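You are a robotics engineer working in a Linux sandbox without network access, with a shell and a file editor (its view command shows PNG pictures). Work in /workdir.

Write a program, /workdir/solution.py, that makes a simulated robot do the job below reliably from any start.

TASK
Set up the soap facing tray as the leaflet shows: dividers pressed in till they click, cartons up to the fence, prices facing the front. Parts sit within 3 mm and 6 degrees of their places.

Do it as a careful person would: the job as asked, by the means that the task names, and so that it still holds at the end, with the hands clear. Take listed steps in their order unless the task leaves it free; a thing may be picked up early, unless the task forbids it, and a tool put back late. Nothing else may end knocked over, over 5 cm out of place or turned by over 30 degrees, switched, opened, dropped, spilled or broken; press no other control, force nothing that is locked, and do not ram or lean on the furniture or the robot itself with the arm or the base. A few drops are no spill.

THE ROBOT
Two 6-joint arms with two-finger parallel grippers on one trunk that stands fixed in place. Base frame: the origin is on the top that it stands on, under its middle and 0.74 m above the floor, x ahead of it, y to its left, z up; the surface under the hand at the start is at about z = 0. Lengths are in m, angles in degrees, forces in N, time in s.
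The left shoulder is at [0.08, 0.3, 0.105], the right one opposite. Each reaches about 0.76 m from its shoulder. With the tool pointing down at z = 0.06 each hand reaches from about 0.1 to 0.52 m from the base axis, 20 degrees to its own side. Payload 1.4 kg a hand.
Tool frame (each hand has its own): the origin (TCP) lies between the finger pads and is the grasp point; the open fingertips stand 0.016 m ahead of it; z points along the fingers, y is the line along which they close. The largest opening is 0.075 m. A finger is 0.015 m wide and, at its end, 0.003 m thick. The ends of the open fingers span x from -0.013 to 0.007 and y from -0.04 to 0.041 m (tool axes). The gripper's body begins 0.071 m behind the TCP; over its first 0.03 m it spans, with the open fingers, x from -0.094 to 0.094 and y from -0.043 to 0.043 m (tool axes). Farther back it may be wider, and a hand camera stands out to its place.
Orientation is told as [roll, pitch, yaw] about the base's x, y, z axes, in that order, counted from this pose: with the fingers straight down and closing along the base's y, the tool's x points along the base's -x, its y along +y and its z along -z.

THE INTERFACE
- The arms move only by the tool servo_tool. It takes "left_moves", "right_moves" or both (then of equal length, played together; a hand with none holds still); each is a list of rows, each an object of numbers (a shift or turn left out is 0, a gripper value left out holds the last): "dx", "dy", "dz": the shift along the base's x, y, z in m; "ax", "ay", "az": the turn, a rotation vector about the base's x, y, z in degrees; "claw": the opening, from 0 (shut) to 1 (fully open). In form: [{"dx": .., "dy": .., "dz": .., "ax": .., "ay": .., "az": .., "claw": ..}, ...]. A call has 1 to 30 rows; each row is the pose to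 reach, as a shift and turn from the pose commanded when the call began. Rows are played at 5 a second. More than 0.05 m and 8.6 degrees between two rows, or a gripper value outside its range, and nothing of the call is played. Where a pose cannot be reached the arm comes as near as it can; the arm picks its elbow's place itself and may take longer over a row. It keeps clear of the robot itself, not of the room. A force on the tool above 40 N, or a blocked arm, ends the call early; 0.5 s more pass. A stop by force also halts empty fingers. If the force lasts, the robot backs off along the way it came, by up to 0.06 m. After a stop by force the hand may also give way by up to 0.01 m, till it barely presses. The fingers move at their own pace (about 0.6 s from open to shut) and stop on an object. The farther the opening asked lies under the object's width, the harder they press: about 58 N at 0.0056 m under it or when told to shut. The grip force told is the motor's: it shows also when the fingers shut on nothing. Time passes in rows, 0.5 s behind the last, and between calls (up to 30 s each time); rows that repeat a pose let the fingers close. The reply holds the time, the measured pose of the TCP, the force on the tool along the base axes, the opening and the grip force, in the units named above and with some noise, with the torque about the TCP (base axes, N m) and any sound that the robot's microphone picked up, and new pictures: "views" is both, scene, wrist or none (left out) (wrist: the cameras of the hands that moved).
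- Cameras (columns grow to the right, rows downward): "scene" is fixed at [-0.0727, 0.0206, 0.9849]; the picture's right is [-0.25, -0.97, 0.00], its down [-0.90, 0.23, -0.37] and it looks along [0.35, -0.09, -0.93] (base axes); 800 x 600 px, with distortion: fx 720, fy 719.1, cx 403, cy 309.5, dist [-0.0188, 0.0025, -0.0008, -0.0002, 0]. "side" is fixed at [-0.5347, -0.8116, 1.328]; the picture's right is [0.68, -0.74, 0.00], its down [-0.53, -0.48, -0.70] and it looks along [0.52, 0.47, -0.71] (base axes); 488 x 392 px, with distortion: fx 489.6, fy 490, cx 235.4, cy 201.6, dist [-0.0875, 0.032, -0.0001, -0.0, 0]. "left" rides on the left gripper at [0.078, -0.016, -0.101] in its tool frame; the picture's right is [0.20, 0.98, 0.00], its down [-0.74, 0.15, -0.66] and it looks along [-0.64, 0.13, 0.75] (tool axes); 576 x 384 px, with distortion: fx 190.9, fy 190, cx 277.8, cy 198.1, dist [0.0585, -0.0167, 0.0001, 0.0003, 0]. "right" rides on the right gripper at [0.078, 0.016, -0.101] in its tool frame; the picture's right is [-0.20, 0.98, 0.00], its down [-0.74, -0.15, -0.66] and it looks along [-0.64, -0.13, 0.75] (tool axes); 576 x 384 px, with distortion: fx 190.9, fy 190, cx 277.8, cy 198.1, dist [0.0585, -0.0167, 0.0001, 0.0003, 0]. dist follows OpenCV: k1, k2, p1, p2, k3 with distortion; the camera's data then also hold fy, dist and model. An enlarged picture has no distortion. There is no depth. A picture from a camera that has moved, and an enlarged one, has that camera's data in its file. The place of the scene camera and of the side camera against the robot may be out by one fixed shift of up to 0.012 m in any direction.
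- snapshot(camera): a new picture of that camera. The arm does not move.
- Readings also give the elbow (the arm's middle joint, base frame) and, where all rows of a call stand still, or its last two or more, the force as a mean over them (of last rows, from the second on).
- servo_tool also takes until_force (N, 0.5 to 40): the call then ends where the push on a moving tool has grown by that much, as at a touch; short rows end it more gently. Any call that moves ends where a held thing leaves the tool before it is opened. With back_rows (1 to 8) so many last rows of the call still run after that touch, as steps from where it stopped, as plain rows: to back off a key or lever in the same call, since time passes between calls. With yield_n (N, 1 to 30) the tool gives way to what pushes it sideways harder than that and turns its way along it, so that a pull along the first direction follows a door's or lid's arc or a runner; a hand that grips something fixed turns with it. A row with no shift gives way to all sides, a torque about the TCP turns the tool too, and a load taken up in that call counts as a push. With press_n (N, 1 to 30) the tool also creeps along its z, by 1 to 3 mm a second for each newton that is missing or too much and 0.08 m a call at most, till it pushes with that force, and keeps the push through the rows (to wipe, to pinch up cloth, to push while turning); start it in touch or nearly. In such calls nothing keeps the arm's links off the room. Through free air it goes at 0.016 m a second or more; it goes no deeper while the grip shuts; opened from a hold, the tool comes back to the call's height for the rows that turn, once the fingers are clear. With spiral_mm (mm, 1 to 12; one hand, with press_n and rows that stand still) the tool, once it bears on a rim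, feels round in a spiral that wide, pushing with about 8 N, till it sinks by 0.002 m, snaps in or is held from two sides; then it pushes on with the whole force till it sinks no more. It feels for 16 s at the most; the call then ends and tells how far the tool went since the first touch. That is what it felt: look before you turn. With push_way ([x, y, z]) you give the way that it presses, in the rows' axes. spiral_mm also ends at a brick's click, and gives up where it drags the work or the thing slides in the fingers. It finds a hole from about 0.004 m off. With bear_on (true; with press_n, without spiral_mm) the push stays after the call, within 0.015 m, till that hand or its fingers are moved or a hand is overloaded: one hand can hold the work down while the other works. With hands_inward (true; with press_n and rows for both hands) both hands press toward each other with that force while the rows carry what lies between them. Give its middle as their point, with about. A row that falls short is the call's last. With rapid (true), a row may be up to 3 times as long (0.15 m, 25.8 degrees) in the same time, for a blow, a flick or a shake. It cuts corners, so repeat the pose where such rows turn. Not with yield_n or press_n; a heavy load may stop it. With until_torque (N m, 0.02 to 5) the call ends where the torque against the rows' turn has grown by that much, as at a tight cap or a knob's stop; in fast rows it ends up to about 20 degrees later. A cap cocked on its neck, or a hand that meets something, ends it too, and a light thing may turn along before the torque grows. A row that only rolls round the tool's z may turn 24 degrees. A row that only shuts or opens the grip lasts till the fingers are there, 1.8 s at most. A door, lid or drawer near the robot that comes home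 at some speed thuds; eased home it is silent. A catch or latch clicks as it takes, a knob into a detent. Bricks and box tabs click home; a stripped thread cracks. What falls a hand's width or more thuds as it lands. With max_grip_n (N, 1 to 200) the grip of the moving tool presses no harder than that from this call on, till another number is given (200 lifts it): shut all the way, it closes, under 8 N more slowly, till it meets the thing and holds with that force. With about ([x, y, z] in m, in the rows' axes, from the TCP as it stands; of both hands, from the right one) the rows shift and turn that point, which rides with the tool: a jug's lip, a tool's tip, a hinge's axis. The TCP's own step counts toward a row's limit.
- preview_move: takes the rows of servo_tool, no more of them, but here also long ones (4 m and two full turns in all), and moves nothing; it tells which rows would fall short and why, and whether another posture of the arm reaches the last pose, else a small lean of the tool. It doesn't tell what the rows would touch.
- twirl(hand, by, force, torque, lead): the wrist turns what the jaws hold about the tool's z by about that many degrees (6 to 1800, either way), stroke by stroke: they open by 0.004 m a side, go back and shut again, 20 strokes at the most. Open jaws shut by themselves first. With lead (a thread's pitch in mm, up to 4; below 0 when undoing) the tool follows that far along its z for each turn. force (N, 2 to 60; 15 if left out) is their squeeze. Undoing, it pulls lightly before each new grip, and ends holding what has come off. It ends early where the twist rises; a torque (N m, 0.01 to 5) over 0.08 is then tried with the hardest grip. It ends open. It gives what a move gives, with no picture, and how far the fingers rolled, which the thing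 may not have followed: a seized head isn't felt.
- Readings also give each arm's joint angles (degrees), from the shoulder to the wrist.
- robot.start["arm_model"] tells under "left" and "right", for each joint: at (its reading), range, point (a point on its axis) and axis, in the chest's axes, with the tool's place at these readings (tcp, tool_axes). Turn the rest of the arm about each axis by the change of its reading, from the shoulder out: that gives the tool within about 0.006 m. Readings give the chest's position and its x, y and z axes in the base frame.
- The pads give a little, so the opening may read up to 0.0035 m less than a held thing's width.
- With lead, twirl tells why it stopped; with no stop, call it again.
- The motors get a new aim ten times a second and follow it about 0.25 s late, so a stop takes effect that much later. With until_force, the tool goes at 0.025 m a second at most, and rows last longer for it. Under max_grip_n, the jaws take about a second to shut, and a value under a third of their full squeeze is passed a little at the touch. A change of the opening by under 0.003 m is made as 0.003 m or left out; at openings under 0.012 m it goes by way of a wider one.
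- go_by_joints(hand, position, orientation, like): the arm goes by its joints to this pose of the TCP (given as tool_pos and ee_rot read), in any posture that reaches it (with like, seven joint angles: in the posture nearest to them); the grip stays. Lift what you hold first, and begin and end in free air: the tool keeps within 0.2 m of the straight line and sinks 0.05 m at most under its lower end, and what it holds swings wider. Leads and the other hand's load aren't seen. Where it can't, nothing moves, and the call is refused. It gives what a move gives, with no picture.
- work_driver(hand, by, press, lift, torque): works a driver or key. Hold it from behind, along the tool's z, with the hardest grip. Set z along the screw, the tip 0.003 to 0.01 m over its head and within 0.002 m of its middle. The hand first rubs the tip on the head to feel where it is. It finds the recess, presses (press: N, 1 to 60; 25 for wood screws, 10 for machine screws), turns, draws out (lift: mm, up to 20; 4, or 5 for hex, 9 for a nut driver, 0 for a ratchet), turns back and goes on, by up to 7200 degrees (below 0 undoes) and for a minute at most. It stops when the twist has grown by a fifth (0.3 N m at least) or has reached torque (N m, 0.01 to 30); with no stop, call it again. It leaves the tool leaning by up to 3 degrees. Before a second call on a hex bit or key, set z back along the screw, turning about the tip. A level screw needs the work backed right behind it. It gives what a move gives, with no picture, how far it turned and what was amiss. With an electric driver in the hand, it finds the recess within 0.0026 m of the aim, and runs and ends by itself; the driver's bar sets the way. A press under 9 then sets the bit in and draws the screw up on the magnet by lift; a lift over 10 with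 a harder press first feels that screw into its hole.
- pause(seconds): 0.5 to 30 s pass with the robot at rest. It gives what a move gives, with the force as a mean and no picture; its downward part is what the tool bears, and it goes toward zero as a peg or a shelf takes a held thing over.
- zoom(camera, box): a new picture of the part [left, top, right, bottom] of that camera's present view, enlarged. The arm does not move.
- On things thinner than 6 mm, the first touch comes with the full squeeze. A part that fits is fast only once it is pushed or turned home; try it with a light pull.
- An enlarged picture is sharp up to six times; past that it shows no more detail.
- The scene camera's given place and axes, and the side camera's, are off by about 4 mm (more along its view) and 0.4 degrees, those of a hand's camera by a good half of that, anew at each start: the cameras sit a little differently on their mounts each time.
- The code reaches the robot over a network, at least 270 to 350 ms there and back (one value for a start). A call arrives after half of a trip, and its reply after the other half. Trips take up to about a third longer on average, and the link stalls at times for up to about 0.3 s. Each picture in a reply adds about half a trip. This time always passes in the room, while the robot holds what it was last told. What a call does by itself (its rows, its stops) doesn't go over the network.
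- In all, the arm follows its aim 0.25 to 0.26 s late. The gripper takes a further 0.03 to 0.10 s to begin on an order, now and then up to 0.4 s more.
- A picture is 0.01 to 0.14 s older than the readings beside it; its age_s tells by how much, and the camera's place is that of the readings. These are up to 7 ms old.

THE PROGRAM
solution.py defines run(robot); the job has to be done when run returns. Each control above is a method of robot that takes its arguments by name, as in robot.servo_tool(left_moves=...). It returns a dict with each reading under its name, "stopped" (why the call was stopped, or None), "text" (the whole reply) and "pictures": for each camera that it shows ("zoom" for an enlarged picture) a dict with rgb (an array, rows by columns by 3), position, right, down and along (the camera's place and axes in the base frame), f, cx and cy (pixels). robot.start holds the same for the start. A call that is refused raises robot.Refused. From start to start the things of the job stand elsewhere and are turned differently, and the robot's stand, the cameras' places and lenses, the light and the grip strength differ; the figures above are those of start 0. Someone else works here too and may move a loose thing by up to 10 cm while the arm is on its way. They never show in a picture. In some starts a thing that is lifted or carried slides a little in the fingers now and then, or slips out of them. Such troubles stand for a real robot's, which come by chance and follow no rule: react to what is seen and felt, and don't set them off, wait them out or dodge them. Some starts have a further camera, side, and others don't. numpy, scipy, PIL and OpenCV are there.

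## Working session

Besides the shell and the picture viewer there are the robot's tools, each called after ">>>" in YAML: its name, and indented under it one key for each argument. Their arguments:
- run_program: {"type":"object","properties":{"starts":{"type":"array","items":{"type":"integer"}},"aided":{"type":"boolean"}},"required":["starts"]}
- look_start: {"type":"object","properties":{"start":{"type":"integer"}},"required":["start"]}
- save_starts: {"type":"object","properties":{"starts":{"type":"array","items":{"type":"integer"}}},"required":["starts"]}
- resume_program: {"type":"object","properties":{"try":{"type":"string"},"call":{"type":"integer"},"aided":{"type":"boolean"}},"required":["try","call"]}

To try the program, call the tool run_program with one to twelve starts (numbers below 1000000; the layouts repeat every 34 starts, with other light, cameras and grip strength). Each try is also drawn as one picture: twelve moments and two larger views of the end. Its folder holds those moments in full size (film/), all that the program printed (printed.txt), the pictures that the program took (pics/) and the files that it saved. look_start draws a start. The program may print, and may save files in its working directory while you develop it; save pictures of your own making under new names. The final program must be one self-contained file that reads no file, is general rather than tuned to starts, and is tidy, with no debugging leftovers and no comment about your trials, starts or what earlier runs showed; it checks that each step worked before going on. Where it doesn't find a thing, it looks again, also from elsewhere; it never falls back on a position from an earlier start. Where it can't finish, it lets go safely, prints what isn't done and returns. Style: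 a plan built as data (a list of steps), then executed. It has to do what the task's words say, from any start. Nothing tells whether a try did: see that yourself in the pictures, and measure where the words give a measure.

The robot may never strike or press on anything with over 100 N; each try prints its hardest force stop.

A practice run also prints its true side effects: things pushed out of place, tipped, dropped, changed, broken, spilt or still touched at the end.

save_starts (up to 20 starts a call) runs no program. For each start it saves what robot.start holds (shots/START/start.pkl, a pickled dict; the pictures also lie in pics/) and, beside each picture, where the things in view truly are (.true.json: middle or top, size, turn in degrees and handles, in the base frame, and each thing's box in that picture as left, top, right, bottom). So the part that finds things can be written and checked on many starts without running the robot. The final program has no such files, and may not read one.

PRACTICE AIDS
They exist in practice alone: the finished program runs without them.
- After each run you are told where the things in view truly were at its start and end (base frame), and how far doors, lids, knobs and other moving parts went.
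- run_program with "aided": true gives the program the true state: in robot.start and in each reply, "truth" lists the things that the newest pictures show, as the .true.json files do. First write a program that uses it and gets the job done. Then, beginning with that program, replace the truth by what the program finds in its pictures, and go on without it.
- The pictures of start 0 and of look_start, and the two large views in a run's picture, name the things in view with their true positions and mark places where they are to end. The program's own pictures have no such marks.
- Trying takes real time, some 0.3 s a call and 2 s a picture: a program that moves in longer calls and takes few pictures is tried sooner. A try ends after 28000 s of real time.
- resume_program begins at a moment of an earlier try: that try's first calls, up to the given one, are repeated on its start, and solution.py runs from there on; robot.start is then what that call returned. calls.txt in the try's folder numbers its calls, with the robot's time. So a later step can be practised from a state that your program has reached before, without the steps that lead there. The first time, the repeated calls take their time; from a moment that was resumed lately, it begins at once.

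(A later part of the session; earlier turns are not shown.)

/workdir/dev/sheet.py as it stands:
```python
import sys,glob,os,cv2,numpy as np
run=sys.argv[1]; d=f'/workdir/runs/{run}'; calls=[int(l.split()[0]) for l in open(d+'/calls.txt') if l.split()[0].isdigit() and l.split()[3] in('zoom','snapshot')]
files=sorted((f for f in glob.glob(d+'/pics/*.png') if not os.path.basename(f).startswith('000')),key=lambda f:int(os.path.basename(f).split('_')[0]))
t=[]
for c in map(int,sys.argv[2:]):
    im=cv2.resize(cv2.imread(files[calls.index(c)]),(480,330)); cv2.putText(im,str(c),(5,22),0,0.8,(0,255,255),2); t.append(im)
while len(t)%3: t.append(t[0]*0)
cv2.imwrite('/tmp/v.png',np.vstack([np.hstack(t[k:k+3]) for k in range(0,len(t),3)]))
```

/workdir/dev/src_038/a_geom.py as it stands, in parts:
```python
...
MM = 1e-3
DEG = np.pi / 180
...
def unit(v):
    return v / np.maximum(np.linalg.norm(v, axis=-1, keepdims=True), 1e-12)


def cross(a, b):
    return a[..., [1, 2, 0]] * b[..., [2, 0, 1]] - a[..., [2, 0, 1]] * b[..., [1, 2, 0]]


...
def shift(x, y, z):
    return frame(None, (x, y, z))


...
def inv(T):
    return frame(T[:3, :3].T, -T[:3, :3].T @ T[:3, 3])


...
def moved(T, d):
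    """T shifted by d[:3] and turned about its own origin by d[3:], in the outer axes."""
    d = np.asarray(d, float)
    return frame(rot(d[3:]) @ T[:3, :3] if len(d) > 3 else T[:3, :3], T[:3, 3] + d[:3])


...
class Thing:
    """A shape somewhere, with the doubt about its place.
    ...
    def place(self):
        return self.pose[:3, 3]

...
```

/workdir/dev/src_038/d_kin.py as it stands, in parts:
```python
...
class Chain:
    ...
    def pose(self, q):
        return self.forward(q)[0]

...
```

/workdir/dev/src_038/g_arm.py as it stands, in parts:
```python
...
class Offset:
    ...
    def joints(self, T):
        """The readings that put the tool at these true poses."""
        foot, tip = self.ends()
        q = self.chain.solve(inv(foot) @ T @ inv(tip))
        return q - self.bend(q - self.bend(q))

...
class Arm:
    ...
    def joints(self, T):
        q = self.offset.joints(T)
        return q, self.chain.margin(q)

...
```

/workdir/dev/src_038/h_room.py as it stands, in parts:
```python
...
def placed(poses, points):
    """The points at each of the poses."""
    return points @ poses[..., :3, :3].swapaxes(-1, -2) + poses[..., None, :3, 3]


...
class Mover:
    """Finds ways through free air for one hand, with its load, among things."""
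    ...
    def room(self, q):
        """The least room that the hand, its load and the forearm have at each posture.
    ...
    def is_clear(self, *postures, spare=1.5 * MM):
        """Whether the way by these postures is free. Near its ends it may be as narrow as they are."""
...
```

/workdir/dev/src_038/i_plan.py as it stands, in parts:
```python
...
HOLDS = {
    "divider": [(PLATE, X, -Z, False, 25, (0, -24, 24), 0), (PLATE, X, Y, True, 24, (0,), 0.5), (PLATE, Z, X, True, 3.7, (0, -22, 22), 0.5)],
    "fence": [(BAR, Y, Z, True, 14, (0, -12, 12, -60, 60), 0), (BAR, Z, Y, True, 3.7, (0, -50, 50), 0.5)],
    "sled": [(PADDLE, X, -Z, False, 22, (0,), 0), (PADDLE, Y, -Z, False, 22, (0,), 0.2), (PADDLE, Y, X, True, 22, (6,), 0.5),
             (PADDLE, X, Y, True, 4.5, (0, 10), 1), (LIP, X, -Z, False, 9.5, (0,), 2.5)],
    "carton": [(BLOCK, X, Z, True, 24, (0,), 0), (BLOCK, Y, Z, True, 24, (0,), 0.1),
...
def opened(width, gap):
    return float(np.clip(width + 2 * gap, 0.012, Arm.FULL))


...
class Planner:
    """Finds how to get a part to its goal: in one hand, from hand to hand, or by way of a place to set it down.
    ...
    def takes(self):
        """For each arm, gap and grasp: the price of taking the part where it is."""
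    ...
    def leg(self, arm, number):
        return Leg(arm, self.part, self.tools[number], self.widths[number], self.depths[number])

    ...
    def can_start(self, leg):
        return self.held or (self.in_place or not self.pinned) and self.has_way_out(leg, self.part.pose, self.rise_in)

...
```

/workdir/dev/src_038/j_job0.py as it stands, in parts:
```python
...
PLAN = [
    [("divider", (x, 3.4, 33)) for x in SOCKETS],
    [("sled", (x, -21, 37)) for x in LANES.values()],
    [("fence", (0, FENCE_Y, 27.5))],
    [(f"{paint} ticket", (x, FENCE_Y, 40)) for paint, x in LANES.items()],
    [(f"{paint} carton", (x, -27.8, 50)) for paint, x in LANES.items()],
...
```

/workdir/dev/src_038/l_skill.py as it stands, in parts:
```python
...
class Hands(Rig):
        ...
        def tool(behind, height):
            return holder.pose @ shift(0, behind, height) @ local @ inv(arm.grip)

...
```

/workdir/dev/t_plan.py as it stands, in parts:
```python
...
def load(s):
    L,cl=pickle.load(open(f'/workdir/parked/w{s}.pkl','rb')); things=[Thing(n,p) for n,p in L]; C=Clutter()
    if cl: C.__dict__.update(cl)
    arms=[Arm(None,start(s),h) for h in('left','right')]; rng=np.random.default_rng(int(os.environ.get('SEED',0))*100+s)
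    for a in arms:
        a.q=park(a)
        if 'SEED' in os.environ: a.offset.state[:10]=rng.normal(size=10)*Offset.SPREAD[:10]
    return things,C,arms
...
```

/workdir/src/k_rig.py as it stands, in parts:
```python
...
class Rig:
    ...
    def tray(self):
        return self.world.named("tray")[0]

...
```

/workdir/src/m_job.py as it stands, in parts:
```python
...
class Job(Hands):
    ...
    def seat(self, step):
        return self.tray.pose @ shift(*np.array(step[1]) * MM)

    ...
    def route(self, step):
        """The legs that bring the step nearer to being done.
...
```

```bash
cd /workdir; sed -n 127,397p src/f_world.py
```

```text
class World:
    """The things on the table, as the cameras show them."""

    def __init__(self):
        self.things, self.groups, self.suspects = [], {group[0]: group for group in GROUPS}, set()
        self.fast, self.unseen, self.forgotten, self.backdrop, self.missed = [], [], [], {}, Counter()

    def named(self, name):
        return [t for t in self.things if t.name == name]

    def riders(self, holder):
        """The parts that stand in a tray, rack or stand."""
        def stands_in(part):
            local = apply(inv(holder.pose), part.place)
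            return (np.abs(local[:2]) < holder.shape.hi[:2]).all() and local[2] < 0.056

        return [t for t in self.things if holder.name in self.groups and t.name not in (*self.groups, "leaflet") and stands_in(t)]

    def seated(self):
        return [t for tray in self.named("tray") for t in self.riders(tray)]

    def fallen(self):
        """The parts that lie astray in the tray or against it."""
        def touches(tray, part):
            return (np.abs(apply(inv(tray.pose) @ part.pose, part_skin(part.name))[:, :2]) < tray.shape.hi[:2] + 5 * MM).all(1).any()

        return [t for tray in self.named("tray") for t in self.things if t.astray and touches(tray, t)]

    def is_fast(self, thing):
        """Whether this is a divider in a socket that has clicked."""
        return thing.kind == "divider" and any(norm((tray.pose @ seat)[:3, 3] - thing.place) < 0.01 for tray in self.named("tray") for seat in self.fast)

    def forget(self, thing):
        """Gives up the place of a thing. A holder will be looked for with what stood in it."""
        lost = [thing] + self.riders(thing)
        if thing.name in self.groups:
            self.groups[thing.name] = *self.groups[thing.name][:3], [(t.name, inv(thing.pose) @ t.pose) for t in lost]
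        self.things, self.forgotten = [t for t in self.things if t not in lost], self.forgotten + lost

    def review(self, camera, view, blockers, held):
        """Checks each thing against a view, and forgets those that are gone.

        What is on the tray, and what seems to have moved, is looked at closely. A part on the table that the hands
        have missed twice is searched for anew."""
        self.missed.update(self.suspects)
        seated = [t for t in self.seated() if t not in held and not self.is_fast(t)]
        close = {*self.suspects, *seated, *(self.named("tray") if seated else ())}
        self.unseen = []
        for thing in sorted(self.things, key=lambda t: t.name not in self.groups):
            if thing not in self.things or thing in held or thing.name == "leaflet" or self.is_fast(thing):
                continue
            if thing in close or not self.is_steady(view, thing, blockers):
                thing.doubt = max(0.4 * MM if thing in seated else 1.6 * MM, thing.astray * 2 * MM)
                if self.missed[thing] > 1 and is_on_table(thing) or not self.is_there(camera, thing, blockers):
                    trace('FORGET', thing.name)  #DBG
                    self.forget(thing)
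                    self.unseen += [thing] * (thing in seated and not thing.astray)
        self.suspects = set()

    def is_there(self, camera, thing, blockers, bare=0.42):
        """Fits a thing, with what stands in it, near its known place.

        The farther off it is found, the better its edges have to fit; and much better if its paint does not show."""
        group = {t: t.pose for t in [thing] + self.riders(thing)}
        around = [t for t in self.things if t is not thing] + blockers
        bare = 0.65 if thing.kind != "sled" and not thing.astray and thing in self.seated() else bare
        for doubt in (1, 3):
            share = self.inspect(camera, list(group), blockers, doubt)
            painted = 1 if thing.name in self.groups else paint_share(camera, around, thing)
            least = np.interp(painted, (0.6, 0.8), (bare, 0.2))
            trace('   inspect' if thing in self.suspects or doubt > 1 else '   seated', thing.name, share and round(share, 2), round(least, 2), np.round(gap(group[thing], thing.pose)[[0, 1, 5]] * 1000, 1), seat_error(self, thing))  #DBG
            if share is not None and share > max(least, min(0.57, 0.2 + 40 * norm(thing.place - group[thing][:3, 3]))):
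                return True
            for t, pose in group.items():
                t.pose = pose
            if share is None:
                return True
        return False

    def is_steady(self, view, thing, blockers):
        """Whether a view shows the thing at its place, or at least nothing against that."""
        fit = Fit([view], self.things + blockers, [thing], [flat_freedom([thing], 0.0015, 0.015)], pitch=2.5)
        fit.undo()
        trace('   review', thing.name, round(fit.share(thing), 2), fit.count.get(thing, 0), np.round(fit.freedoms[0].change[:2] * 1000, 1)) if not fit.share(thing) > 0.5 else 0  #DBG
        return fit.count.get(thing, 0) < 25 or (fit.share(thing) > 0.45 and norm(fit.freedoms[0].change[:2]) < 0.003)

    def is_complete(self):
        has_parts = all(paint in self.backdrop and not self.missing(paint) for paint in LOOSE)
        return has_parts and all(self.named(name) for name in (*self.groups, "leaflet"))

    def inspect(self, camera, things, blockers, doubt=1.0):
        """Fits things that move as one to an enlarged picture; gives the share of their edges that it shows, or None if
        they are hidden. The fence may lean in its slots."""
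        view, first = camera.close_up(corners_of(things)), things[0]
        around = [t for t in self.things if t not in things] + blockers
        fit = Fit([view], around + things, things, [flat_freedom(things, 0.003 * doubt, TURN_DOUBT.get(first.kind, 0.1))], round(8 * doubt))
        if first.kind == "fence" and not align_ends(view, around, first) and align_ends(view, around, first, 0.1):
            align_ends(view, around, first)
        if first.kind == "fence":
            fit = Fit([view], around + things, things, [Freedom(things, first.pose, (0, MM, 0, 3 * DEG, 0, 0.2 * DEG))], 5)
            fit.undo()
        if first.kind == "ticket" and first.pose[2, 1] < -0.7:
            first.pose = max((first.pose, first.pose @ HALF_TURNS[2]), key=lambda pose: print_vote(view, around, Thing(first.name, pose)))
        return fit.share(*things) if sum(fit.count.values()) >= 30 else None

    def find_leaflet(self, camera, survey, blockers):
        """Finds the leaflet, which faces the robot, by its coloured drawings."""
        shape, stack = joined(("leaflet", UPRIGHT)), survey.evidence(1.0)
        shape.middle = np.array([0.106, 0.016, 0.033])
        found = [survey.match(shape, "green", [UPRIGHT], seed, stack, np.arange(-93, -86, 3) * DEG, 0.02)
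                 for seed in survey.seeds("green", 0.0005, 14)]
        pose, agree = max(found, key=lambda f: f[1], default=(None, 0))
        if agree > 0.3:
            self.things.append(Thing("leaflet", pose))
            self.fit_leaflet(camera, blockers)
            survey.claim(self.things[-1])

    def fit_leaflet(self, camera, blockers):
        """Fits the leaflet's outline, in light or in shade, to an enlarged picture of its foot."""
        for leaflet in self.named("leaflet"):
            view = camera.close_up(apply(leaflet.pose, np.array([-X, X]) * leaflet.shape.hi[0]))
            around = [t for t in self.things if t is not leaflet] + blockers
            sheets = [Thing("sheet", leaflet.pose, sheet) for sheet in SHEETS]
            scores = [Fit([view], around + [t], [t], [flat_freedom([t], 0.006, 0.03)], 8).score for t in sheets]
            trace('leaflet', np.round(scores), np.round(gap(leaflet.pose, sheets[np.argmax(scores)].pose)[[0, 1, 5]] * 1000, 1))  #DBG
            leaflet.pose = sheets[np.argmax(scores)].pose

    def find_group(self, camera, survey, blockers, name, paint, area, members):
        shape, stack, found = joined(*members), survey.evidence(1.0), []
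        for seed in survey.seeds(paint, area, 6):
            pose, agree = survey.match(shape, paint, [UPRIGHT], seed, stack, np.arange(-np.pi, 0, 6 * DEG))
            for flip in ((0, np.pi) if name == "tray" else (0,)) if agree > 0.15 else ():
                things = [Thing(n, pose @ turn(Z, flip) @ T) for n, T in members]
                fit = Fit([survey.view], self.things + things + blockers, things, [flat_freedom(things, 0.005, 0.04)], 8)
                found.append((agree + 0.7 * max(fit.share(t) for t in things[:2]), len(found), agree, things))
        found = sorted(found, reverse=True)[:3]
        found = [(agree + (self.inspect(camera, things, blockers) or 0), k, agree, things)
                 for score, k, agree, things in found if score > max(0.4, found[0][0] - 0.3)]
        trace(name, np.round([f[0] for f in found], 2))  #DBG
        SCORES.append((name, sorted([f[0] for f in found])[::-1][:1]))  #DBG
        if found and max(found)[0] > (0.55 if name == "rail" else 0.7):
            self.things += max(found)[3]
            for thing in max(found)[3]:
                survey.claim(thing)

    def find_loose(self, camera, survey, blockers, paint):
        """Adds the best match of a missing part that lies on the table as usual; tells whether there was one."""
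        stack, found = survey.evidence(0.6), []
        for seed in survey.seeds(paint, 0.001, 8):
            for name, usual in self.missing(paint):
                for rest in resting(name, *usual):
                    for half in (0, np.pi) if name == "sled" else (0,):
                        turns = half + np.arange(0, np.pi, 12 * DEG)
                        pose, agree = survey.match(SHAPES[name], paint, [rest], seed, stack, turns)
                        if agree > 0.15:
                            thing = Thing(name, pose)
                            fit = Fit([survey.view], self.things + [thing] + blockers, [thing], [flat_freedom([thing], 0.003, 0.1)], 6)
                            found.append((agree + 0.7 * fit.share(thing), len(found), agree, thing))
        found = sorted(found, reverse=True)[:4]
        trace(paint, [(f[3].kind, round(f[0], 2)) for f in found])  #DBG
        found = [(0.6 * agree + (self.inspect(camera, [thing], blockers) or 0), k, agree, thing)
                 for score, k, agree, thing in found if score > max(0.4, found[0][0] - 0.3)]
        trace('   ', [(f[3].kind, round(f[0], 2), round(f[2], 2)) for f in found])  #DBG
        if not found or max(found)[0] < 0.75:
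            return False
        SCORES.append((max(found)[3].name, [max(found)[0]]))  #DBG
        self.things.append(max(found)[3])
        survey.claim(self.things[-1])
        return True

    def distrust(self, part):
        """How much less a match counts: if no such part can have gone astray yet, and for each time that one was
        wrongly taken to be there."""
        lost = [t for t in self.forgotten if t.name == part.name]
        unlikely = part.shape.solids[0].paint not in self.backdrop and all(t.astray for t in lost)
        return 0.2 * unlikely + 0.07 * sum(t.astray and norm(t.place - part.place) < 0.025 for t in lost)

    def find_slotted(self, camera, blockers, name):
        """Adds a missing part if it has fallen into a slot; tells whether it has."""
        for pose, holder in empty_slots(name, self.things):
            part = Thing(name, pose)
            share = best_fit(camera.close_up(holder.corners), self.things + blockers, part, 0.6 * ASTRAY_DOUBT)
            trace('slot', holder.name, round(share, 2), np.round(gap(pose, part.pose) * 1000, 1))  #DBG
            if share - self.distrust(part) > 0.68 and norm(part.place - pose[:3, 3]) < 0.012:
                part.astray = True
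                self.things.append(part)
                return True
        return False

    def find_astray(self, camera, survey, blockers, paint):
        """Adds a missing part that lies anyhow, if a patch of its paint turns out to be one; tells whether one did.

        The part has to cover paint that no known thing explains."""
        view, around, relief = survey.view, self.things + blockers, Relief(self.things)
        seen, against = survey.unexplained(paint, around)
        if camera.name == "scene":
            seen = seen * (1 - self.backdrop.get(paint, 0))
        seen, size = np.clip((seen - 0.2) / 0.65, 0, 1), 0.001 * view.f / view.pose[2, 3]
        if paint in LANES:
            near = cv2.dilate(cv2.GaussianBlur(seen, (0, 0), 2 * size), np.ones((int(40 * size) | 1,) * 2, np.uint8))
            seen = np.minimum(seen + near * survey.unexplained("white", around)[0], 1)
            seen = cv2.morphologyEx(seen, cv2.MORPH_CLOSE, np.ones((int(12 * size) | 1,) * 2, np.uint8))

        def worth(part):
            share = best_fit(camera.close_up(part.corners, 6), around, part, ASTRAY_DOUBT)
            covered = seen[outline(view, part)]
            return share - self.distrust(part) - 2 * max(0, 0.35 - covered.sum() / max(covered.size, 1))

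        dense = cv2.GaussianBlur(seen, (0, 0), (12 if paint in LANES else 25) * size)
        for _ in range(5):
            _, peak, _, seed = cv2.minMaxLoc(dense)
            cv2.circle(dense, seed, int(60 * size), 0, -1)
            found = [(score / size ** 2, Thing(name, pose)) for name, _ in self.missing(paint) if peak > 0.06
                     for score, pose in likely_poses(view, seen - against, relief, name, seed)]
            found.sort(key=lambda f: -f[0])
            fits = [(worth(part) + 0.3 * (score / found[0][0] - 1), k, part)
                    for k, (score, part) in enumerate(found[:10]) if score > max(130, 0.55 * found[0][0])]
            trace('astray', paint, seed, round(peak, 2), [round(f[0]) for f in found[:4]], [(round(float(f[0]), 2), f[2].kind, np.round(f[2].place * 1000).tolist(), np.round(f[2].pose[2, :3], 1).tolist()) for f in sorted(fits, reverse=True)[:3]])  #DBG
            if fits and max(fits)[0] > 0.52:
                part = max(fits)[2]
                relief.settle(part, view.pose[:3, 3])
                part.astray, part.doubt = True, 3 * MM
                self.things.append(part)
                survey.claim(part)
                return True
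        return False

    def missing(self, paint):
        return [(name, usual) for name, count, usual in LOOSE[paint] if len(self.named(name)) < count]

    def may_be_in_tray(self, paint):
        """Whether the missing parts of this paint may just be those that could not be made out in the tray."""
        missing = dict(self.missing(paint))
        return sum(part.name in missing for part in self.unseen) >= len(missing)

    def restore(self, test):
        """Takes back parts that could not be made out in the tray, if they have not turned up elsewhere and pass a
        test."""
        for part in self.unseen:
            missing = [name for paint in LOOSE for name, _ in self.missing(paint)]
            wanted = part not in self.things and part.name in missing
            room = clearances(apply(part.pose, part_skin(part.name)), [t for t in self.things if t.astray], 0.01).min()
            if wanted and room > -4 * MM and test(part):
                trace('RESTORE', part.name)  #DBG
                self.things.append(part)

    def search(self, camera, view, blockers):
        """Looks in a camera's view for whatever has no known place."""
        survey = Survey(view, blockers + self.things + self.unseen)
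        camera.table = survey.table
        if not self.named("leaflet"):
            self.find_leaflet(camera, survey, blockers)
        for group in self.groups.values():
            if not self.named(group[0]):
                self.find_group(camera, survey, blockers, *group)
        for paint in (paint for paint in LOOSE if paint not in self.backdrop or camera.name != "scene"):
            while self.missing(paint) and self.find_loose(camera, survey, blockers, paint):
                pass
        for name in (name for paint in LOOSE for name, _ in self.missing(paint) if all(part.name != name for part in self.unseen)):
            self.find_slotted(camera, blockers, name)
        for paint in sorted(LOOSE, key=self.may_be_in_tray):
            while self.missing(paint) and self.find_astray(camera, survey, blockers, paint):
                self.restore(lambda part: self.is_there(camera, part, blockers))
        self.restore(lambda part: self.is_there(camera, part, blockers, 0.25))
        self.restore(lambda part: True)
        return survey

    def note_backdrop(self, survey):
        """What shows of a paint when all its parts have first been found is no part of the kit."""
        for paint in (paint for paint in LOOSE if paint not in self.backdrop and not self.missing(paint)):
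            self.backdrop[paint] = cv2.dilate(survey.maps[paint] * survey.open, np.ones((3, 3), np.uint8)).clip(0, 1)
```

```bash
cd /workdir; python dev/sheet.py 038_start224 288 289 290 292 301 317 362 364 366 368 406 408; cp /tmp/v.png v/a.png; cat dev/t_plan.py | head -30
```

```text
from lib import *
import os
def park(a): return a.chain.solve(shift(.06,.3*a.sign,0)@turn(Z,105*DEG*a.sign)@frame(rot(Y*-30*DEG)@TOOL_DOWN,[.25,0,.25]))
def load(s):
    L,cl=pickle.load(open(f'/workdir/parked/w{s}.pkl','rb')); things=[Thing(n,p) for n,p in L]; C=Clutter()
    if cl: C.__dict__.update(cl)
    arms=[Arm(None,start(s),h) for h in('left','right')]; rng=np.random.default_rng(int(os.environ.get('SEED',0))*100+s)
    for a in arms:
        a.q=park(a)
        if 'SEED' in os.environ: a.offset.state[:10]=rng.normal(size=10)*Offset.SPREAD[:10]
    return things,C,arms
if __name__=='__main__':
  for s in map(int,sys.argv[1:]):
    things,C,arms=load(s); tray=[t for t in things if t.name=='tray'][0]; done=[]; msg=''; t0=time.time(); seat=lambda at:tray.pose@shift(*np.array(at)*MM)
    for stage in PLAN:
      for name,at in sorted(stage,key=lambda st:-np.mean([norm(t.place-seat(st[1])[:3,3]) for t in things if t.name==st[0]]) if len({x[0] for x in stage})==1 else 0):
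        goal=seat(at); msg+=' '+name.split()[-1][0]+':'
        for k in range(5):
            free=[t for t in things if t.name==name and t not in done]; loose=[t for t in things if t.kind in HOLDS and t not in done]
            for P in sorted((Planner(arms,things,C,[],p,goal) for p in free),key=lambda P:(P.direct[0],norm(P.part.place-goal[:3,3]))):
                price,legs=P.route(loose)
                if legs: break
            if not legs: msg+='FAIL'; part=P.part; break
            part=legs[0].part
            msg+=('('+part.kind+')')*(part is not P.part)+''.join(l.arm.side[0].upper() for l in legs)+f'{price:.1f}'*int(price>3)
            for l in legs: trace(name,l.arm.side,'w',l.width,'gap',l.gap,'rise',l.rise_in,l.rise_out,'tool z',np.round(l.tool[:3,2],2),'at',np.round(l.tool[:3,3]*1000),'to',np.round(l.to[:3,3],3),np.round((l.to@l.tool)[:3,2],2))
            part.pose=legs[-1].to
            if legs[-1].is_last: break
            msg+='>'+(legs[-1].holder.name+'>' if legs[-1].holder else '')
        part.pose=goal; done.append(part)
```

View /workdir/v/a.png

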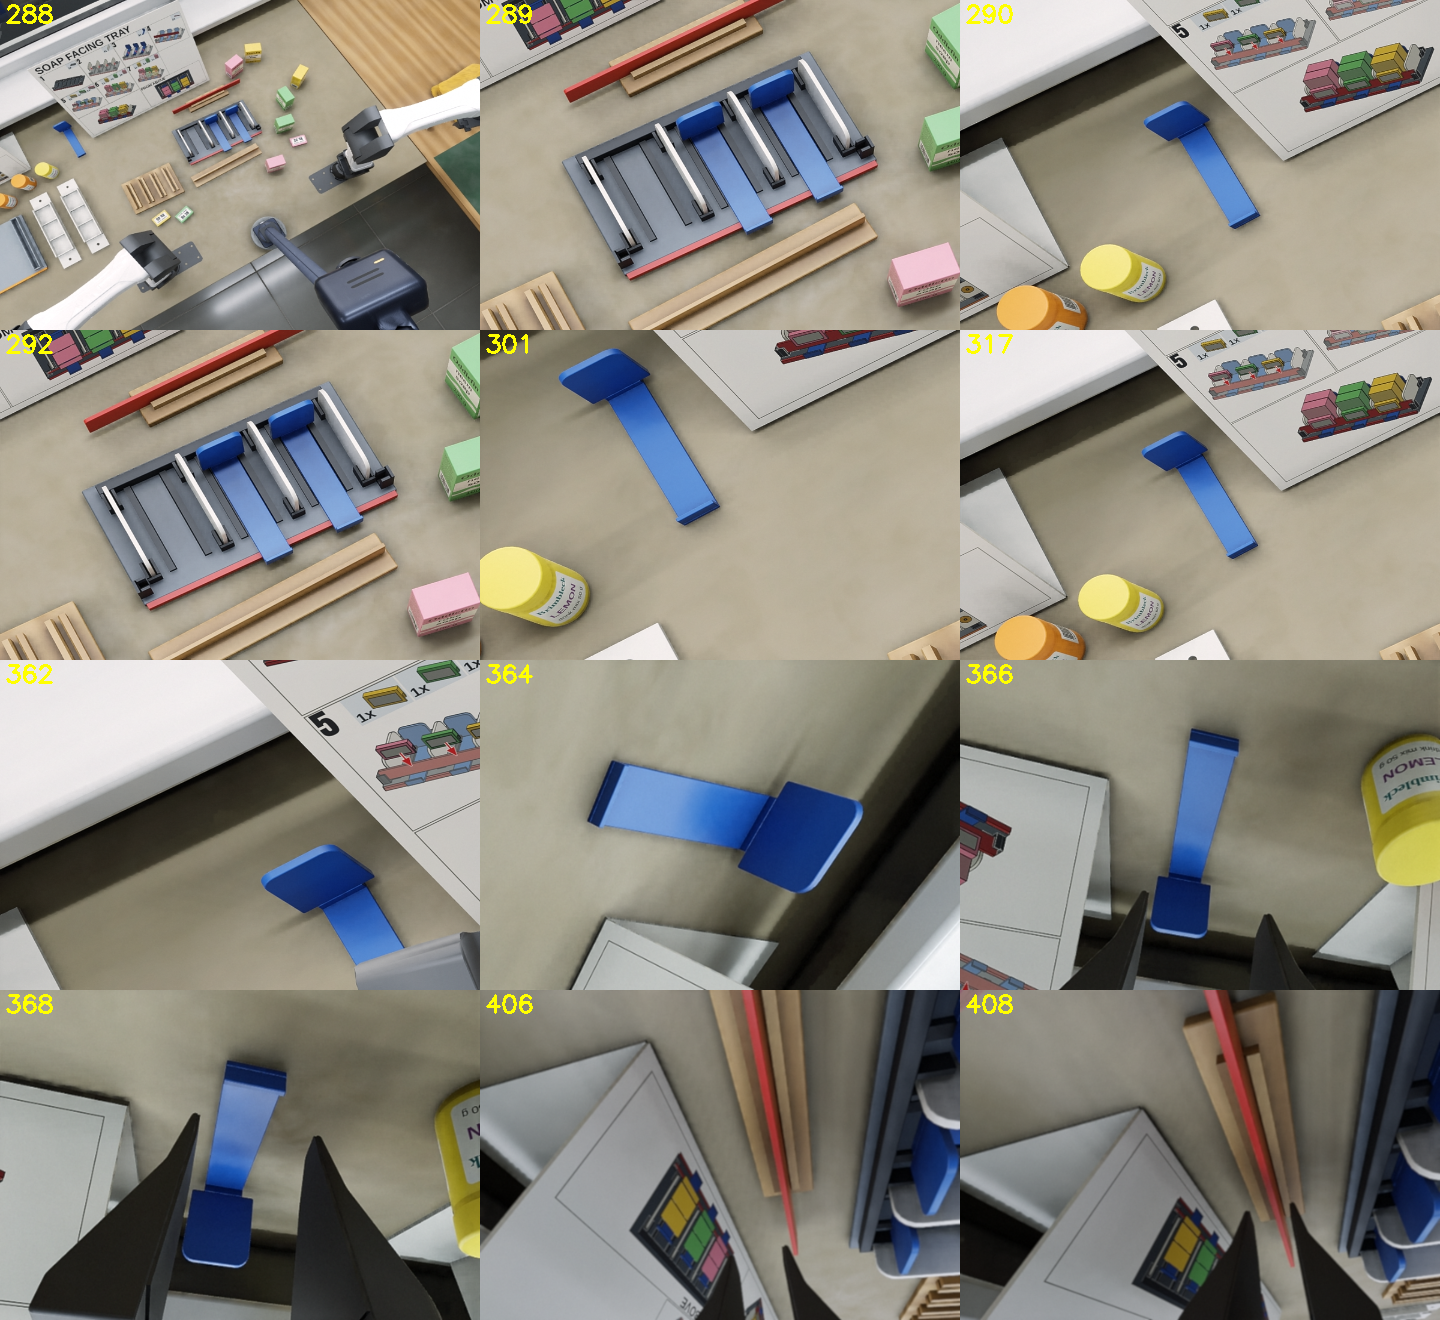

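```bash
cd /workdir/dev; export OMP_NUM_THREADS=1; cat > t_224.py <<'EOF'
from t_plan import *
s=int(sys.argv[2])
for seed in range(int(sys.argv[3])):
    os.environ['SEED']=str(seed)
    things,C,arms=load(s); tray=[t for t in things if t.name=='tray'][0]; seat=lambda at:tray.pose@shift(*np.array(at)*MM)
    rng=np.random.default_rng(seed)
    L=[t for t in things if t.name=='leaflet'][0]; L.pose=moved(L.pose,np.r_[rng.normal(size=2)*0.004,0])
    for t,(n,at) in zip([t for t in things if t.name=='divider'],PLAN[0]): t.pose=seat(at)
    S=sorted([t for t in things if t.name=='sled'],key=lambda t:t.place[0])
    for t,(n,at) in zip(S[:2],PLAN[1][::-1]): t.pose=seat(at)
    part=S[2]; goal=seat(PLAN[1][0][1]); loose=[t for t in things if t.kind in HOLDS and t.kind not in('divider','sled')]+[part]
    out=[]
    for e in (False,True):
        P=Planner(arms,things,C,[],part,goal,e); tk=P.takes[arms[0]].min(0); ok=np.flatnonzero(tk<np.inf)
        out.append((len(ok),sum(P.can_start(P.leg(arms[0],k)) for k in ok),round(float(P.route(loose)[0]),1)))
        if out[-1][2]<np.inf: break
    print(seed,np.round(part.place,3),np.round(L.place,3),out,flush=True)
EOF
time python t_224.py x 20 10; grep -n "leaflet" ../src/b_models.py; grep -n "def leaflet_shape" -A14 ../src/b_models.py;  grep -n "class Clutter" -A36 ../src/e_find.py
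```

```text
0 [0.57 0.36 0.03] [ 0.55  0.1  -0.  ] [(3, 3, 3.0)]
1 [0.57 0.36 0.03] [ 0.55  0.1  -0.  ] [(3, 0, inf), (0, 0, inf)]
2 [0.57 0.36 0.03] [ 0.55  0.09 -0.  ] [(3, 3, 3.0)]
3 [0.57 0.36 0.03] [ 0.56  0.09 -0.  ] [(3, 3, 3.0)]
4 [0.57 0.36 0.03] [ 0.55  0.1  -0.  ] [(3, 2, 3.3)]
5 [0.57 0.36 0.03] [ 0.55  0.09 -0.  ] [(3, 3, 3.2)]
6 [0.57 0.36 0.03] [ 0.55  0.1  -0.  ] [(3, 0, inf), (0, 0, inf)]
7 [0.57 0.36 0.03] [ 0.55  0.1  -0.  ] [(3, 2, 3.3)]
8 [0.57 0.36 0.03] [ 0.54  0.09 -0.  ] [(2, 2, 3.3)]
9 [0.57 0.36 0.03] [ 0.55  0.1  -0.  ] [(3, 3, 3.2)]
65:def leaflet_shape():
80:    "tray": tray_shape(), "leaflet": leaflet_shape(),
65:def leaflet_shape():
66-    """The leaning sheet on its foot, with the coloured blocks of its lowest drawings."""
67-    def patch(x0, x1, h0, h1, paint, proud):
68-        return prism([(h * 0.44 + d, h * 0.9) for h in (h0, h1) for d in (-proud, 2)], 0, x0, x1, paint)
69-
70-    solids = [prism([(0, 0), (130, 266), (210, 0)], 0, -218, 218, "unknown"), patch(47, 166, 56, 73, "black", 0.5)]
71-    for k, paint in enumerate(("red", "green", "yellow")):
72-        solids.append(patch(62 + 33 * k, 84 + 33 * k, 22, 52, paint, 0.5))
73-        solids.append(patch(-142 + 30 * k, -120 + 30 * k, 50 - 8 * k, 72 - 8 * k, paint, 0.5))
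74-    return Shape(solids)
75-
76-
77-RACK_SLOTS = (-60, -20, 20, 60)
78-SHEETS = [Shape([prism([(0, 0), (130, 266), (131, 266), (1, 0)], 0, -213, 213, paint)]) for paint in ("white", "sheet", "plate")]
79-SHAPES = {
240:class Clutter:
241-    """A map of how tall unknown things on the table may be, from what a view shows that is neither table nor kit."""
242-
243-    CELL, TALLEST = 0.008, 0.12
244-
245-    def __init__(self, survey=None):
246-        self.corner = WORK_AREA[0] - 0.1
247-        self.height = np.zeros(np.ceil((WORK_AREA[1] + 0.1 - self.corner) / self.CELL).astype(int))
248-        if survey:
249-            view = survey.view
250-            odd = cv2.morphologyEx(((survey.maps["table"] < 0.15) & ~survey.hidden).astype(np.uint8), cv2.MORPH_OPEN, np.ones((7, 7), np.uint8))
251-            odd = cv2.morphologyEx(odd, cv2.MORPH_CLOSE, np.ones((9, 9), np.uint8))
252-            cells = np.indices(self.height.shape).transpose(1, 2, 0) * self.CELL + self.corner
253-            standing = np.ones(self.height.shape, bool)
254-            for z in np.arange(0.005, self.TALLEST, 0.01):
255-                uv = view.project(np.dstack([cells, np.full(self.height.shape, z)]))[0]
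256-                u, v = np.clip(np.rint(uv).astype(int), 0, view.size - 1).transpose(2, 0, 1)
257-                standing &= (odd[v, u] > 0) & view.inside(uv)
258-                self.height += 0.01 * standing
259-        self.away = cv2.distanceTransform((self.height == 0).astype(np.uint8), cv2.DIST_L2, 3).clip(0, 100) * self.CELL
260-        self.height = cv2.dilate(self.height, np.ones((3, 3)))
261-
262-    def cells(self, points):
263-        cells = np.clip(np.rint((points[..., :2] - self.corner) / self.CELL).astype(int), 0, np.array(self.height.shape) - 1)
264-        return cells[..., 0], cells[..., 1]
265-
266-    def distance(self, points):
267-        return self.away[self.cells(points)]
268-
269-    def price(self, points):
270-        """What it costs to put each set of points where something may be."""
271-        height = self.height[self.cells(points)]
272-        return np.minimum(60 * ((height - points[..., 2]) * (height > 0)).max(-1, initial=0), 3)
real	0m5.901s
user	0m5.846s
sys	0m0.087s
```

```bash
cd /workdir/dev; export OMP_NUM_THREADS=1; cat > t_224b.py <<'EOF'
from t_plan import *
s=20
for seed in (0,1,6):
    os.environ['SEED']=str(seed)
    things,C,arms=load(s); tray=[t for t in things if t.name=='tray'][0]; seat=lambda at:tray.pose@shift(*np.array(at)*MM)
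    rng=np.random.default_rng(seed)
    L=[t for t in things if t.name=='leaflet'][0]; L.pose=moved(L.pose,np.r_[rng.normal(size=2)*0.004,0])
    for t,(n,at) in zip([t for t in things if t.name=='divider'],PLAN[0]): t.pose=seat(at)
    S=sorted([t for t in things if t.name=='sled'],key=lambda t:t.place[0])
    for t,(n,at) in zip(S[:2],PLAN[1][::-1]): t.pose=seat(at)
    part=S[2]; goal=seat(PLAN[1][0][1])
    P=Planner(arms,things,C,[],part,goal); tk=P.takes[arms[0]].min(0); arm=arms[0]
    print('seed',seed,np.round(L.place,4),np.round(part.place,4))
    for k in np.flatnonzero(tk<np.inf):
        leg=P.leg(arm,k); q=arm.joints(moved(part.pose@leg.tool,Z*P.rise_in))[0]
        print(' grasp',np.round(leg.tool[:3,1:],2).T.tolist(),'price',round(tk[k],2),'q',np.round(q/DEG))
        for m in (Mover(arm,P.things+[Thing(part.name,part.pose)],opened(leg.width,P.RELEASE)),Mover(arm,P.things,leg.width,part,inv(leg.tool))):
            T = arm.offset.pose(q); out = unit((T[:3, 3] - arm.chain.points[0]) * (1, 1, 0))
            options = sorted((lean / 12 + abs(back) / 0.025, lean, back) for lean in range(0, 61, 6) for back in (0, 0.025, 0.05, 0.1, -0.04))
            poses = np.array([moved(T, np.r_[-back * out, cross(out, Z) * lean * DEG]) for _, lean, back in options])
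            poses[:, 2, 3] += np.maximum(m.HIGH - placed(poses, m.points)[..., 2].min(1), 0)
            postures, margin = arm.joints(poses); ok=np.flatnonzero(margin>2*DEG)
            print('    room',np.round(m.room(q[None])*1000,1),'fair',len(ok),[(options[i][1],options[i][2],round(m.room(postures[i][None])[0]*1000),int(m.is_clear(q,postures[i]))) for i in ok[:24]])
EOF
python t_224b.py x x
```

```text
seed 0 [ 0.55  0.1  -0.  ] [0.57 0.36 0.03]
 grasp [[-1.0, -0.0, -0.0], [0.0, 0.34, -0.94], [0.0, -0.06, -0.01]] price 2.66 q [-7. 32. 78. 47. 88. -4.]
    room [3.4] fair 55 [(0, 0, 15, 1), (6, 0, 15, 1), (0, 0.025, 15, 1), (12, 0, 15, 1), (6, 0.025, 15, 1), (18, 0, 15, 1), (0, -0.04, 0, 0), (0, 0.05, 15, 1), (12, 0.025, 15, 1), (24, 0, 15, 1), (6, -0.04, 11, 0), (6, 0.05, 15, 1), (18, 0.025, 15, 1), (30, 0, 15, 1), (12, -0.04, 15, 1), (12, 0.05, 15, 1), (24, 0.025, 15, 1), (36, 0, 15, 1), (18, -0.04, 15, 1), (18, 0.05, 15, 1), (30, 0.025, 15, 1), (42, 0, 15, 1), (24, -0.04, 15, 1), (0, 0.1, 15, 1)]
    room [3.5] fair 55 [(0, 0, 7, 1), (6, 0, 6, 1), (0, 0.025, 3, 1), (12, 0, 6, 1), (6, 0.025, 3, 1), (18, 0, 5, 1), (0, -0.04, 1, 0), (0, 0.05, 8, 0), (12, 0.025, 3, 1), (24, 0, 5, 1), (6, -0.04, 11, 1), (6, 0.05, 8, 0), (18, 0.025, 3, 1), (30, 0, 5, 1), (12, -0.04, 10, 1), (12, 0.05, 14, 0), (24, 0.025, 10, 0), (36, 0, 13, 0), (18, -0.04, 10, 1), (18, 0.05, 15, 0), (30, 0.025, 13, 0), (42, 0, 15, 0), (24, -0.04, 9, 1), (0, 0.1, 15, 0)]
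 grasp [[-1.0, -0.0, -0.0], [0.0, 0.5, -0.87], [0.0, -0.06, -0.01]] price 2.83 q [-7. 23. 94. 30. 87. -4.]
    room [15.] fair 55 [(0, 0, 15, 1), (6, 0, 15, 1), (0, 0.025, 15, 1), (12, 0, 15, 1), (6, 0.025, 15, 1), (18, 0, 15, 1), (0, -0.04, 15, 1), (0, 0.05, 15, 1), (12, 0.025, 15, 1), (24, 0, 15, 1), (6, -0.04, 15, 1), (6, 0.05, 15, 1), (18, 0.025, 15, 1), (30, 0, 15, 1), (12, -0.04, 15, 1), (12, 0.05, 15, 1), (24, 0.025, 15, 1), (36, 0, 15, 1), (18, -0.04, 15, 1), (18, 0.05, 15, 1), (30, 0.025, 15, 1), (42, 0, 15, 1), (24, -0.04, 15, 1), (0, 0.1, 15, 1)]
    room [6.5] fair 55 [(0, 0, 7, 1), (6, 0, 6, 1), (0, 0.025, 3, 1), (12, 0, 6, 1), (6, 0.025, 3, 1), (18, 0, 5, 1), (0, -0.04, 11, 1), (0, 0.05, 8, 0), (12, 0.025, 3, 1), (24, 0, 5, 0), (6, -0.04, 11, 1), (6, 0.05, 8, 0), (18, 0.025, 3, 1), (30, 0, 8, 0), (12, -0.04, 10, 1), (12, 0.05, 14, 0), (24, 0.025, 11, 0), (36, 0, 15, 0), (18, -0.04, 10, 1), (18, 0.05, 15, 0), (30, 0.025, 15, 0), (42, 0, 15, 0), (24, -0.04, 9, 0), (0, 0.1, 15, 0)]
 grasp [[-1.0, -0.0, -0.0], [0.0, 0.64, -0.77], [0.0, -0.06, -0.01]] price 3.06 q [ -8.  16. 109.  13.  86.  -4.]
    room [15.] fair 55 [(0, 0, 15, 1), (6, 0, 15, 1), (0, 0.025, 15, 1), (12, 0, 15, 1), (6, 0.025, 15, 1), (18, 0, 15, 1), (0, -0.04, 15, 1), (0, 0.05, 15, 1), (12, 0.025, 15, 1), (24, 0, 15, 1), (6, -0.04, 15, 1), (6, 0.05, 15, 1), (18, 0.025, 15, 1), (30, 0, 15, 1), (12, -0.04, 15, 1), (12, 0.05, 15, 1), (24, 0.025, 15, 1), (36, 0, 15, 1), (18, -0.04, 15, 1), (18, 0.05, 15, 1), (30, 0.025, 15, 1), (42, 0, 15, 1), (24, -0.04, 15, 1), (0, 0.1, 15, 1)]
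    room [6.5] fair 55 [(0, 0, 7, 1), (6, 0, 6, 1), (0, 0.025, 3, 1), (12, 0, 5, 1), (6, 0.025, 3, 1), (18, 0, 6, 0), (0, -0.04, 11, 1), (0, 0.05, 8, 0), (12, 0.025, 3, 1), (24, 0, 6, 0), (6, -0.04, 11, 1), (6, 0.05, 8, 0), (18, 0.025, 11, 0), (30, 0, 13, 0), (12, -0.04, 10, 1), (12, 0.05, 15, 0), (24, 0.025, 15, 0), (36, 0, 15, 0), (18, -0.04, 10, 1), (18, 0.05, 15, 0), (30, 0.025, 15, 0), (42, 0, 15, 0), (24, -0.04, 9, 0), (0, 0.1, 15, 0)]
seed 1 [ 0.55  0.1  -0.  ] [0.57 0.36 0.03]
 grasp [[-1.0, -0.0, -0.0], [0.0, 0.34, -0.94], [0.0, -0.06, -0.01]] price 2.66 q [-6. 32. 78. 49. 86. -4.]
    room [4.2] fair 55 [(0, 0, 15, 1), (6, 0, 15, 1), (0, 0.025, 15, 1), (12, 0, 15, 1), (6, 0.025, 15, 1), (18, 0, 15, 1), (0, -0.04, 1, 0), (0, 0.05, 15, 1), (12, 0.025, 15, 1), (24, 0, 15, 1), (6, -0.04, 12, 0), (6, 0.05, 15, 1), (18, 0.025, 15, 1), (30, 0, 15, 1), (12, -0.04, 15, 1), (12, 0.05, 15, 1), (24, 0.025, 15, 1), (36, 0, 15, 1), (18, -0.04, 15, 1), (18, 0.05, 15, 1), (30, 0.025, 15, 1), (42, 0, 15, 1), (24, -0.04, 15, 1), (0, 0.1, 15, 1)]
    room [2.7] fair 55 [(0, 0, 3, 1), (6, 0, 2, 1), (0, 0.025, 0, 1), (12, 0, 2, 1), (6, 0.025, 0, 1), (18, 0, 2, 1), (0, -0.04, 2, 0), (0, 0.05, 5, 0), (12, 0.025, 0, 1), (24, 0, 2, 1), (6, -0.04, 7, 1), (6, 0.05, 9, 0), (18, 0.025, 4, 0), (30, 0, 2, 0), (12, -0.04, 7, 1), (12, 0.05, 14, 0), (24, 0.025, 7, 0), (36, 0, 9, 0), (18, -0.04, 6, 1), (18, 0.05, 15, 0), (30, 0.025, 14, 0), (42, 0, 15, 0), (24, -0.04, 5, 1), (0, 0.1, 15, 0)]
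 grasp [[-1.0, -0.0, -0.0], [0.0, 0.5, -0.87], [0.0, -0.06, -0.01]] price 2.83 q [-7. 23. 95. 32. 85. -4.]
    room [15.] fair 55 [(0, 0, 15, 1), (6, 0, 15, 1), (0, 0.025, 15, 1), (12, 0, 15, 1), (6, 0.025, 15, 1), (18, 0, 15, 1), (0, -0.04, 15, 1), (0, 0.05, 15, 1), (12, 0.025, 15, 1), (24, 0, 15, 1), (6, -0.04, 15, 1), (6, 0.05, 15, 1), (18, 0.025, 15, 1), (30, 0, 15, 1), (12, -0.04, 15, 1), (12, 0.05, 15, 1), (24, 0.025, 15, 1), (36, 0, 15, 1), (18, -0.04, 15, 1), (18, 0.05, 15, 1), (30, 0.025, 15, 1), (42, 0, 15, 1), (24, -0.04, 15, 1), (0, 0.1, 15, 1)]
    room [2.7] fair 55 [(0, 0, 3, 1), (6, 0, 2, 1), (0, 0.025, 0, 1), (12, 0, 2, 1), (6, 0.025, 0, 1), (18, 0, 2, 1), (0, -0.04, 8, 1), (0, 0.05, 5, 0), (12, 0.025, 0, 1), (24, 0, 2, 0), (6, -0.04, 7, 1), (6, 0.05, 9, 0), (18, 0.025, 4, 0), (30, 0, 9, 0), (12, -0.04, 7, 1), (12, 0.05, 14, 0), (24, 0.025, 11, 0), (36, 0, 15, 0), (18, -0.04, 6, 1), (18, 0.05, 15, 0), (30, 0.025, 15, 0), (42, 0, 15, 0), (24, -0.04, 5, 0), (0, 0.1, 15, 0)]
 grasp [[-1.0, -0.0, -0.0], [0.0, 0.64, -0.77], [0.0, -0.06, -0.01]] price 3.06 q [ -7.  16. 109.  15.  84.  -3.]
    room [15.] fair 55 [(0, 0, 15, 1), (6, 0, 15, 1), (0, 0.025, 15, 1), (12, 0, 15, 1), (6, 0.025, 15, 1), (18, 0, 15, 1), (0, -0.04, 15, 1), (0, 0.05, 15, 1), (12, 0.025, 15, 1), (24, 0, 15, 1), (6, -0.04, 15, 1), (6, 0.05, 15, 1), (18, 0.025, 15, 1), (30, 0, 15, 1), (12, -0.04, 15, 1), (12, 0.05, 15, 1), (24, 0.025, 15, 1), (36, 0, 15, 1), (18, -0.04, 15, 1), (18, 0.05, 15, 1), (30, 0.025, 15, 1), (42, 0, 15, 1), (24, -0.04, 15, 1), (0, 0.1, 15, 1)]
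    room [2.7] fair 55 [(0, 0, 3, 1), (6, 0, 2, 1), (0, 0.025, 0, 1), (12, 0, 2, 1), (6, 0.025, 0, 1), (18, 0, 2, 0), (0, -0.04, 8, 1), (0, 0.05, 5, 0), (12, 0.025, 0, 1), (24, 0, 5, 0), (6, -0.04, 7, 1), (6, 0.05, 9, 0), (18, 0.025, 8, 0), (30, 0, 13, 0), (12, -0.04, 7, 1), (12, 0.05, 15, 0), (24, 0.025, 15, 0), (36, 0, 15, 0), (18, -0.04, 6, 1), (18, 0.05, 15, 0), (30, 0.025, 15, 0), (42, 0, 15, 0), (24, -0.04, 5, 0), (0, 0.1, 15, 0)]
seed 6 [ 0.55  0.1  -0.  ] [0.57 0.36 0.03]
 grasp [[-1.0, -0.0, -0.0], [0.0, 0.34, -0.94], [0.0, -0.06, -0.01]] price 2.66 q [-8. 32. 79. 49. 88. -4.]
    room [6.7] fair 55 [(0, 0, 15, 1), (6, 0, 15, 1), (0, 0.025, 15, 1), (12, 0, 15, 1), (6, 0.025, 15, 1), (18, 0, 15, 1), (0, -0.04, 4, 0), (0, 0.05, 15, 1), (12, 0.025, 15, 1), (24, 0, 15, 1), (6, -0.04, 14, 0), (6, 0.05, 15, 1), (18, 0.025, 15, 1), (30, 0, 15, 1), (12, -0.04, 15, 1), (12, 0.05, 15, 1), (24, 0.025, 15, 1), (36, 0, 15, 1), (18, -0.04, 15, 1), (18, 0.05, 15, 1), (30, 0.025, 15, 1), (42, 0, 15, 1), (24, -0.04, 15, 1), (0, 0.1, 15, 1)]
    room [-1.1] fair 55 [(0, 0, -1, 1), (6, 0, -2, 1), (0, 0.025, -4, 1), (12, 0, -2, 1), (6, 0.025, -4, 1), (18, 0, -2, 1), (0, -0.04, 4, 0), (0, 0.05, 8, 0), (12, 0.025, -1, 0), (24, 0, -2, 1), (6, -0.04, 3, 1), (6, 0.05, 12, 0), (18, 0.025, 4, 0), (30, 0, 1, 0), (12, -0.04, 3, 1), (12, 0.05, 15, 0), (24, 0.025, 8, 0), (36, 0, 10, 0), (18, -0.04, 2, 1), (18, 0.05, 15, 0), (30, 0.025, 15, 0), (42, 0, 15, 0), (24, -0.04, 1, 1), (0, 0.1, 15, 0)]
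 grasp [[-1.0, -0.0, -0.0], [0.0, 0.5, -0.87], [0.0, -0.06, -0.01]] price 2.83 q [-8. 23. 96. 32. 87. -4.]
    room [15.] fair 55 [(0, 0, 15, 1), (6, 0, 15, 1), (0, 0.025, 15, 1), (12, 0, 15, 1), (6, 0.025, 15, 1), (18, 0, 15, 1), (0, -0.04, 15, 1), (0, 0.05, 15, 1), (12, 0.025, 15, 1), (24, 0, 15, 1), (6, -0.04, 15, 1), (6, 0.05, 15, 1), (18, 0.025, 15, 1), (30, 0, 15, 1), (12, -0.04, 15, 1), (12, 0.05, 15, 1), (24, 0.025, 15, 1), (36, 0, 15, 1), (18, -0.04, 15, 1), (18, 0.05, 15, 1), (30, 0.025, 15, 1), (42, 0, 15, 1), (24, -0.04, 15, 1), (0, 0.1, 15, 1)]
    room [-1.1] fair 55 [(0, 0, -1, 1), (6, 0, -2, 1), (0, 0.025, -4, 1), (12, 0, -2, 1), (6, 0.025, -4, 1), (18, 0, -2, 1), (0, -0.04, 4, 1), (0, 0.05, 8, 0), (12, 0.025, -1, 0), (24, 0, -2, 0), (6, -0.04, 3, 1), (6, 0.05, 12, 0), (18, 0.025, 4, 0), (30, 0, 6, 0), (12, -0.04, 3, 1), (12, 0.05, 15, 0), (24, 0.025, 13, 0), (36, 0, 15, 0), (18, -0.04, 2, 1), (18, 0.05, 15, 0), (30, 0.025, 15, 0), (42, 0, 15, 0), (24, -0.04, 1, 1), (0, 0.1, 15, 0)]
 grasp [[-1.0, -0.0, -0.0], [0.0, 0.64, -0.77], [0.0, -0.06, -0.01]] price 3.06 q [ -8.  16. 110.  14.  86.  -4.]
    room [15.] fair 55 [(0, 0, 15, 1), (6, 0, 15, 1), (0, 0.025, 15, 1), (12, 0, 15, 1), (6, 0.025, 15, 1), (18, 0, 15, 1), (0, -0.04, 15, 1), (0, 0.05, 15, 1), (12, 0.025, 15, 1), (24, 0, 15, 1), (6, -0.04, 15, 1), (6, 0.05, 15, 1), (18, 0.025, 15, 1), (30, 0, 15, 1), (12, -0.04, 15, 1), (12, 0.05, 15, 1), (24, 0.025, 15, 1), (36, 0, 15, 1), (18, -0.04, 15, 1), (18, 0.05, 15, 1), (30, 0.025, 15, 1), (42, 0, 15, 1), (24, -0.04, 15, 1), (0, 0.1, 15, 1)]
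    room [-1.1] fair 55 [(0, 0, -1, 1), (6, 0, -2, 1), (0, 0.025, -4, 1), (12, 0, -2, 0), (6, 0.025, -4, 1), (18, 0, -1, 0), (0, -0.04, 4, 1), (0, 0.05, 8, 0), (12, 0.025, 2, 0), (24, 0, 6, 0), (6, -0.04, 3, 1), (6, 0.05, 12, 0), (18, 0.025, 10, 0), (30, 0, 15, 0), (12, -0.04, 3, 1), (12, 0.05, 15, 0), (24, 0.025, 15, 0), (36, 0, 15, 0), (18, -0.04, 2, 0), (18, 0.05, 15, 0), (30, 0.025, 15, 0), (42, 0, 15, 0), (24, -0.04, 1, 0), (0, 0.1, 15, 0)]
```

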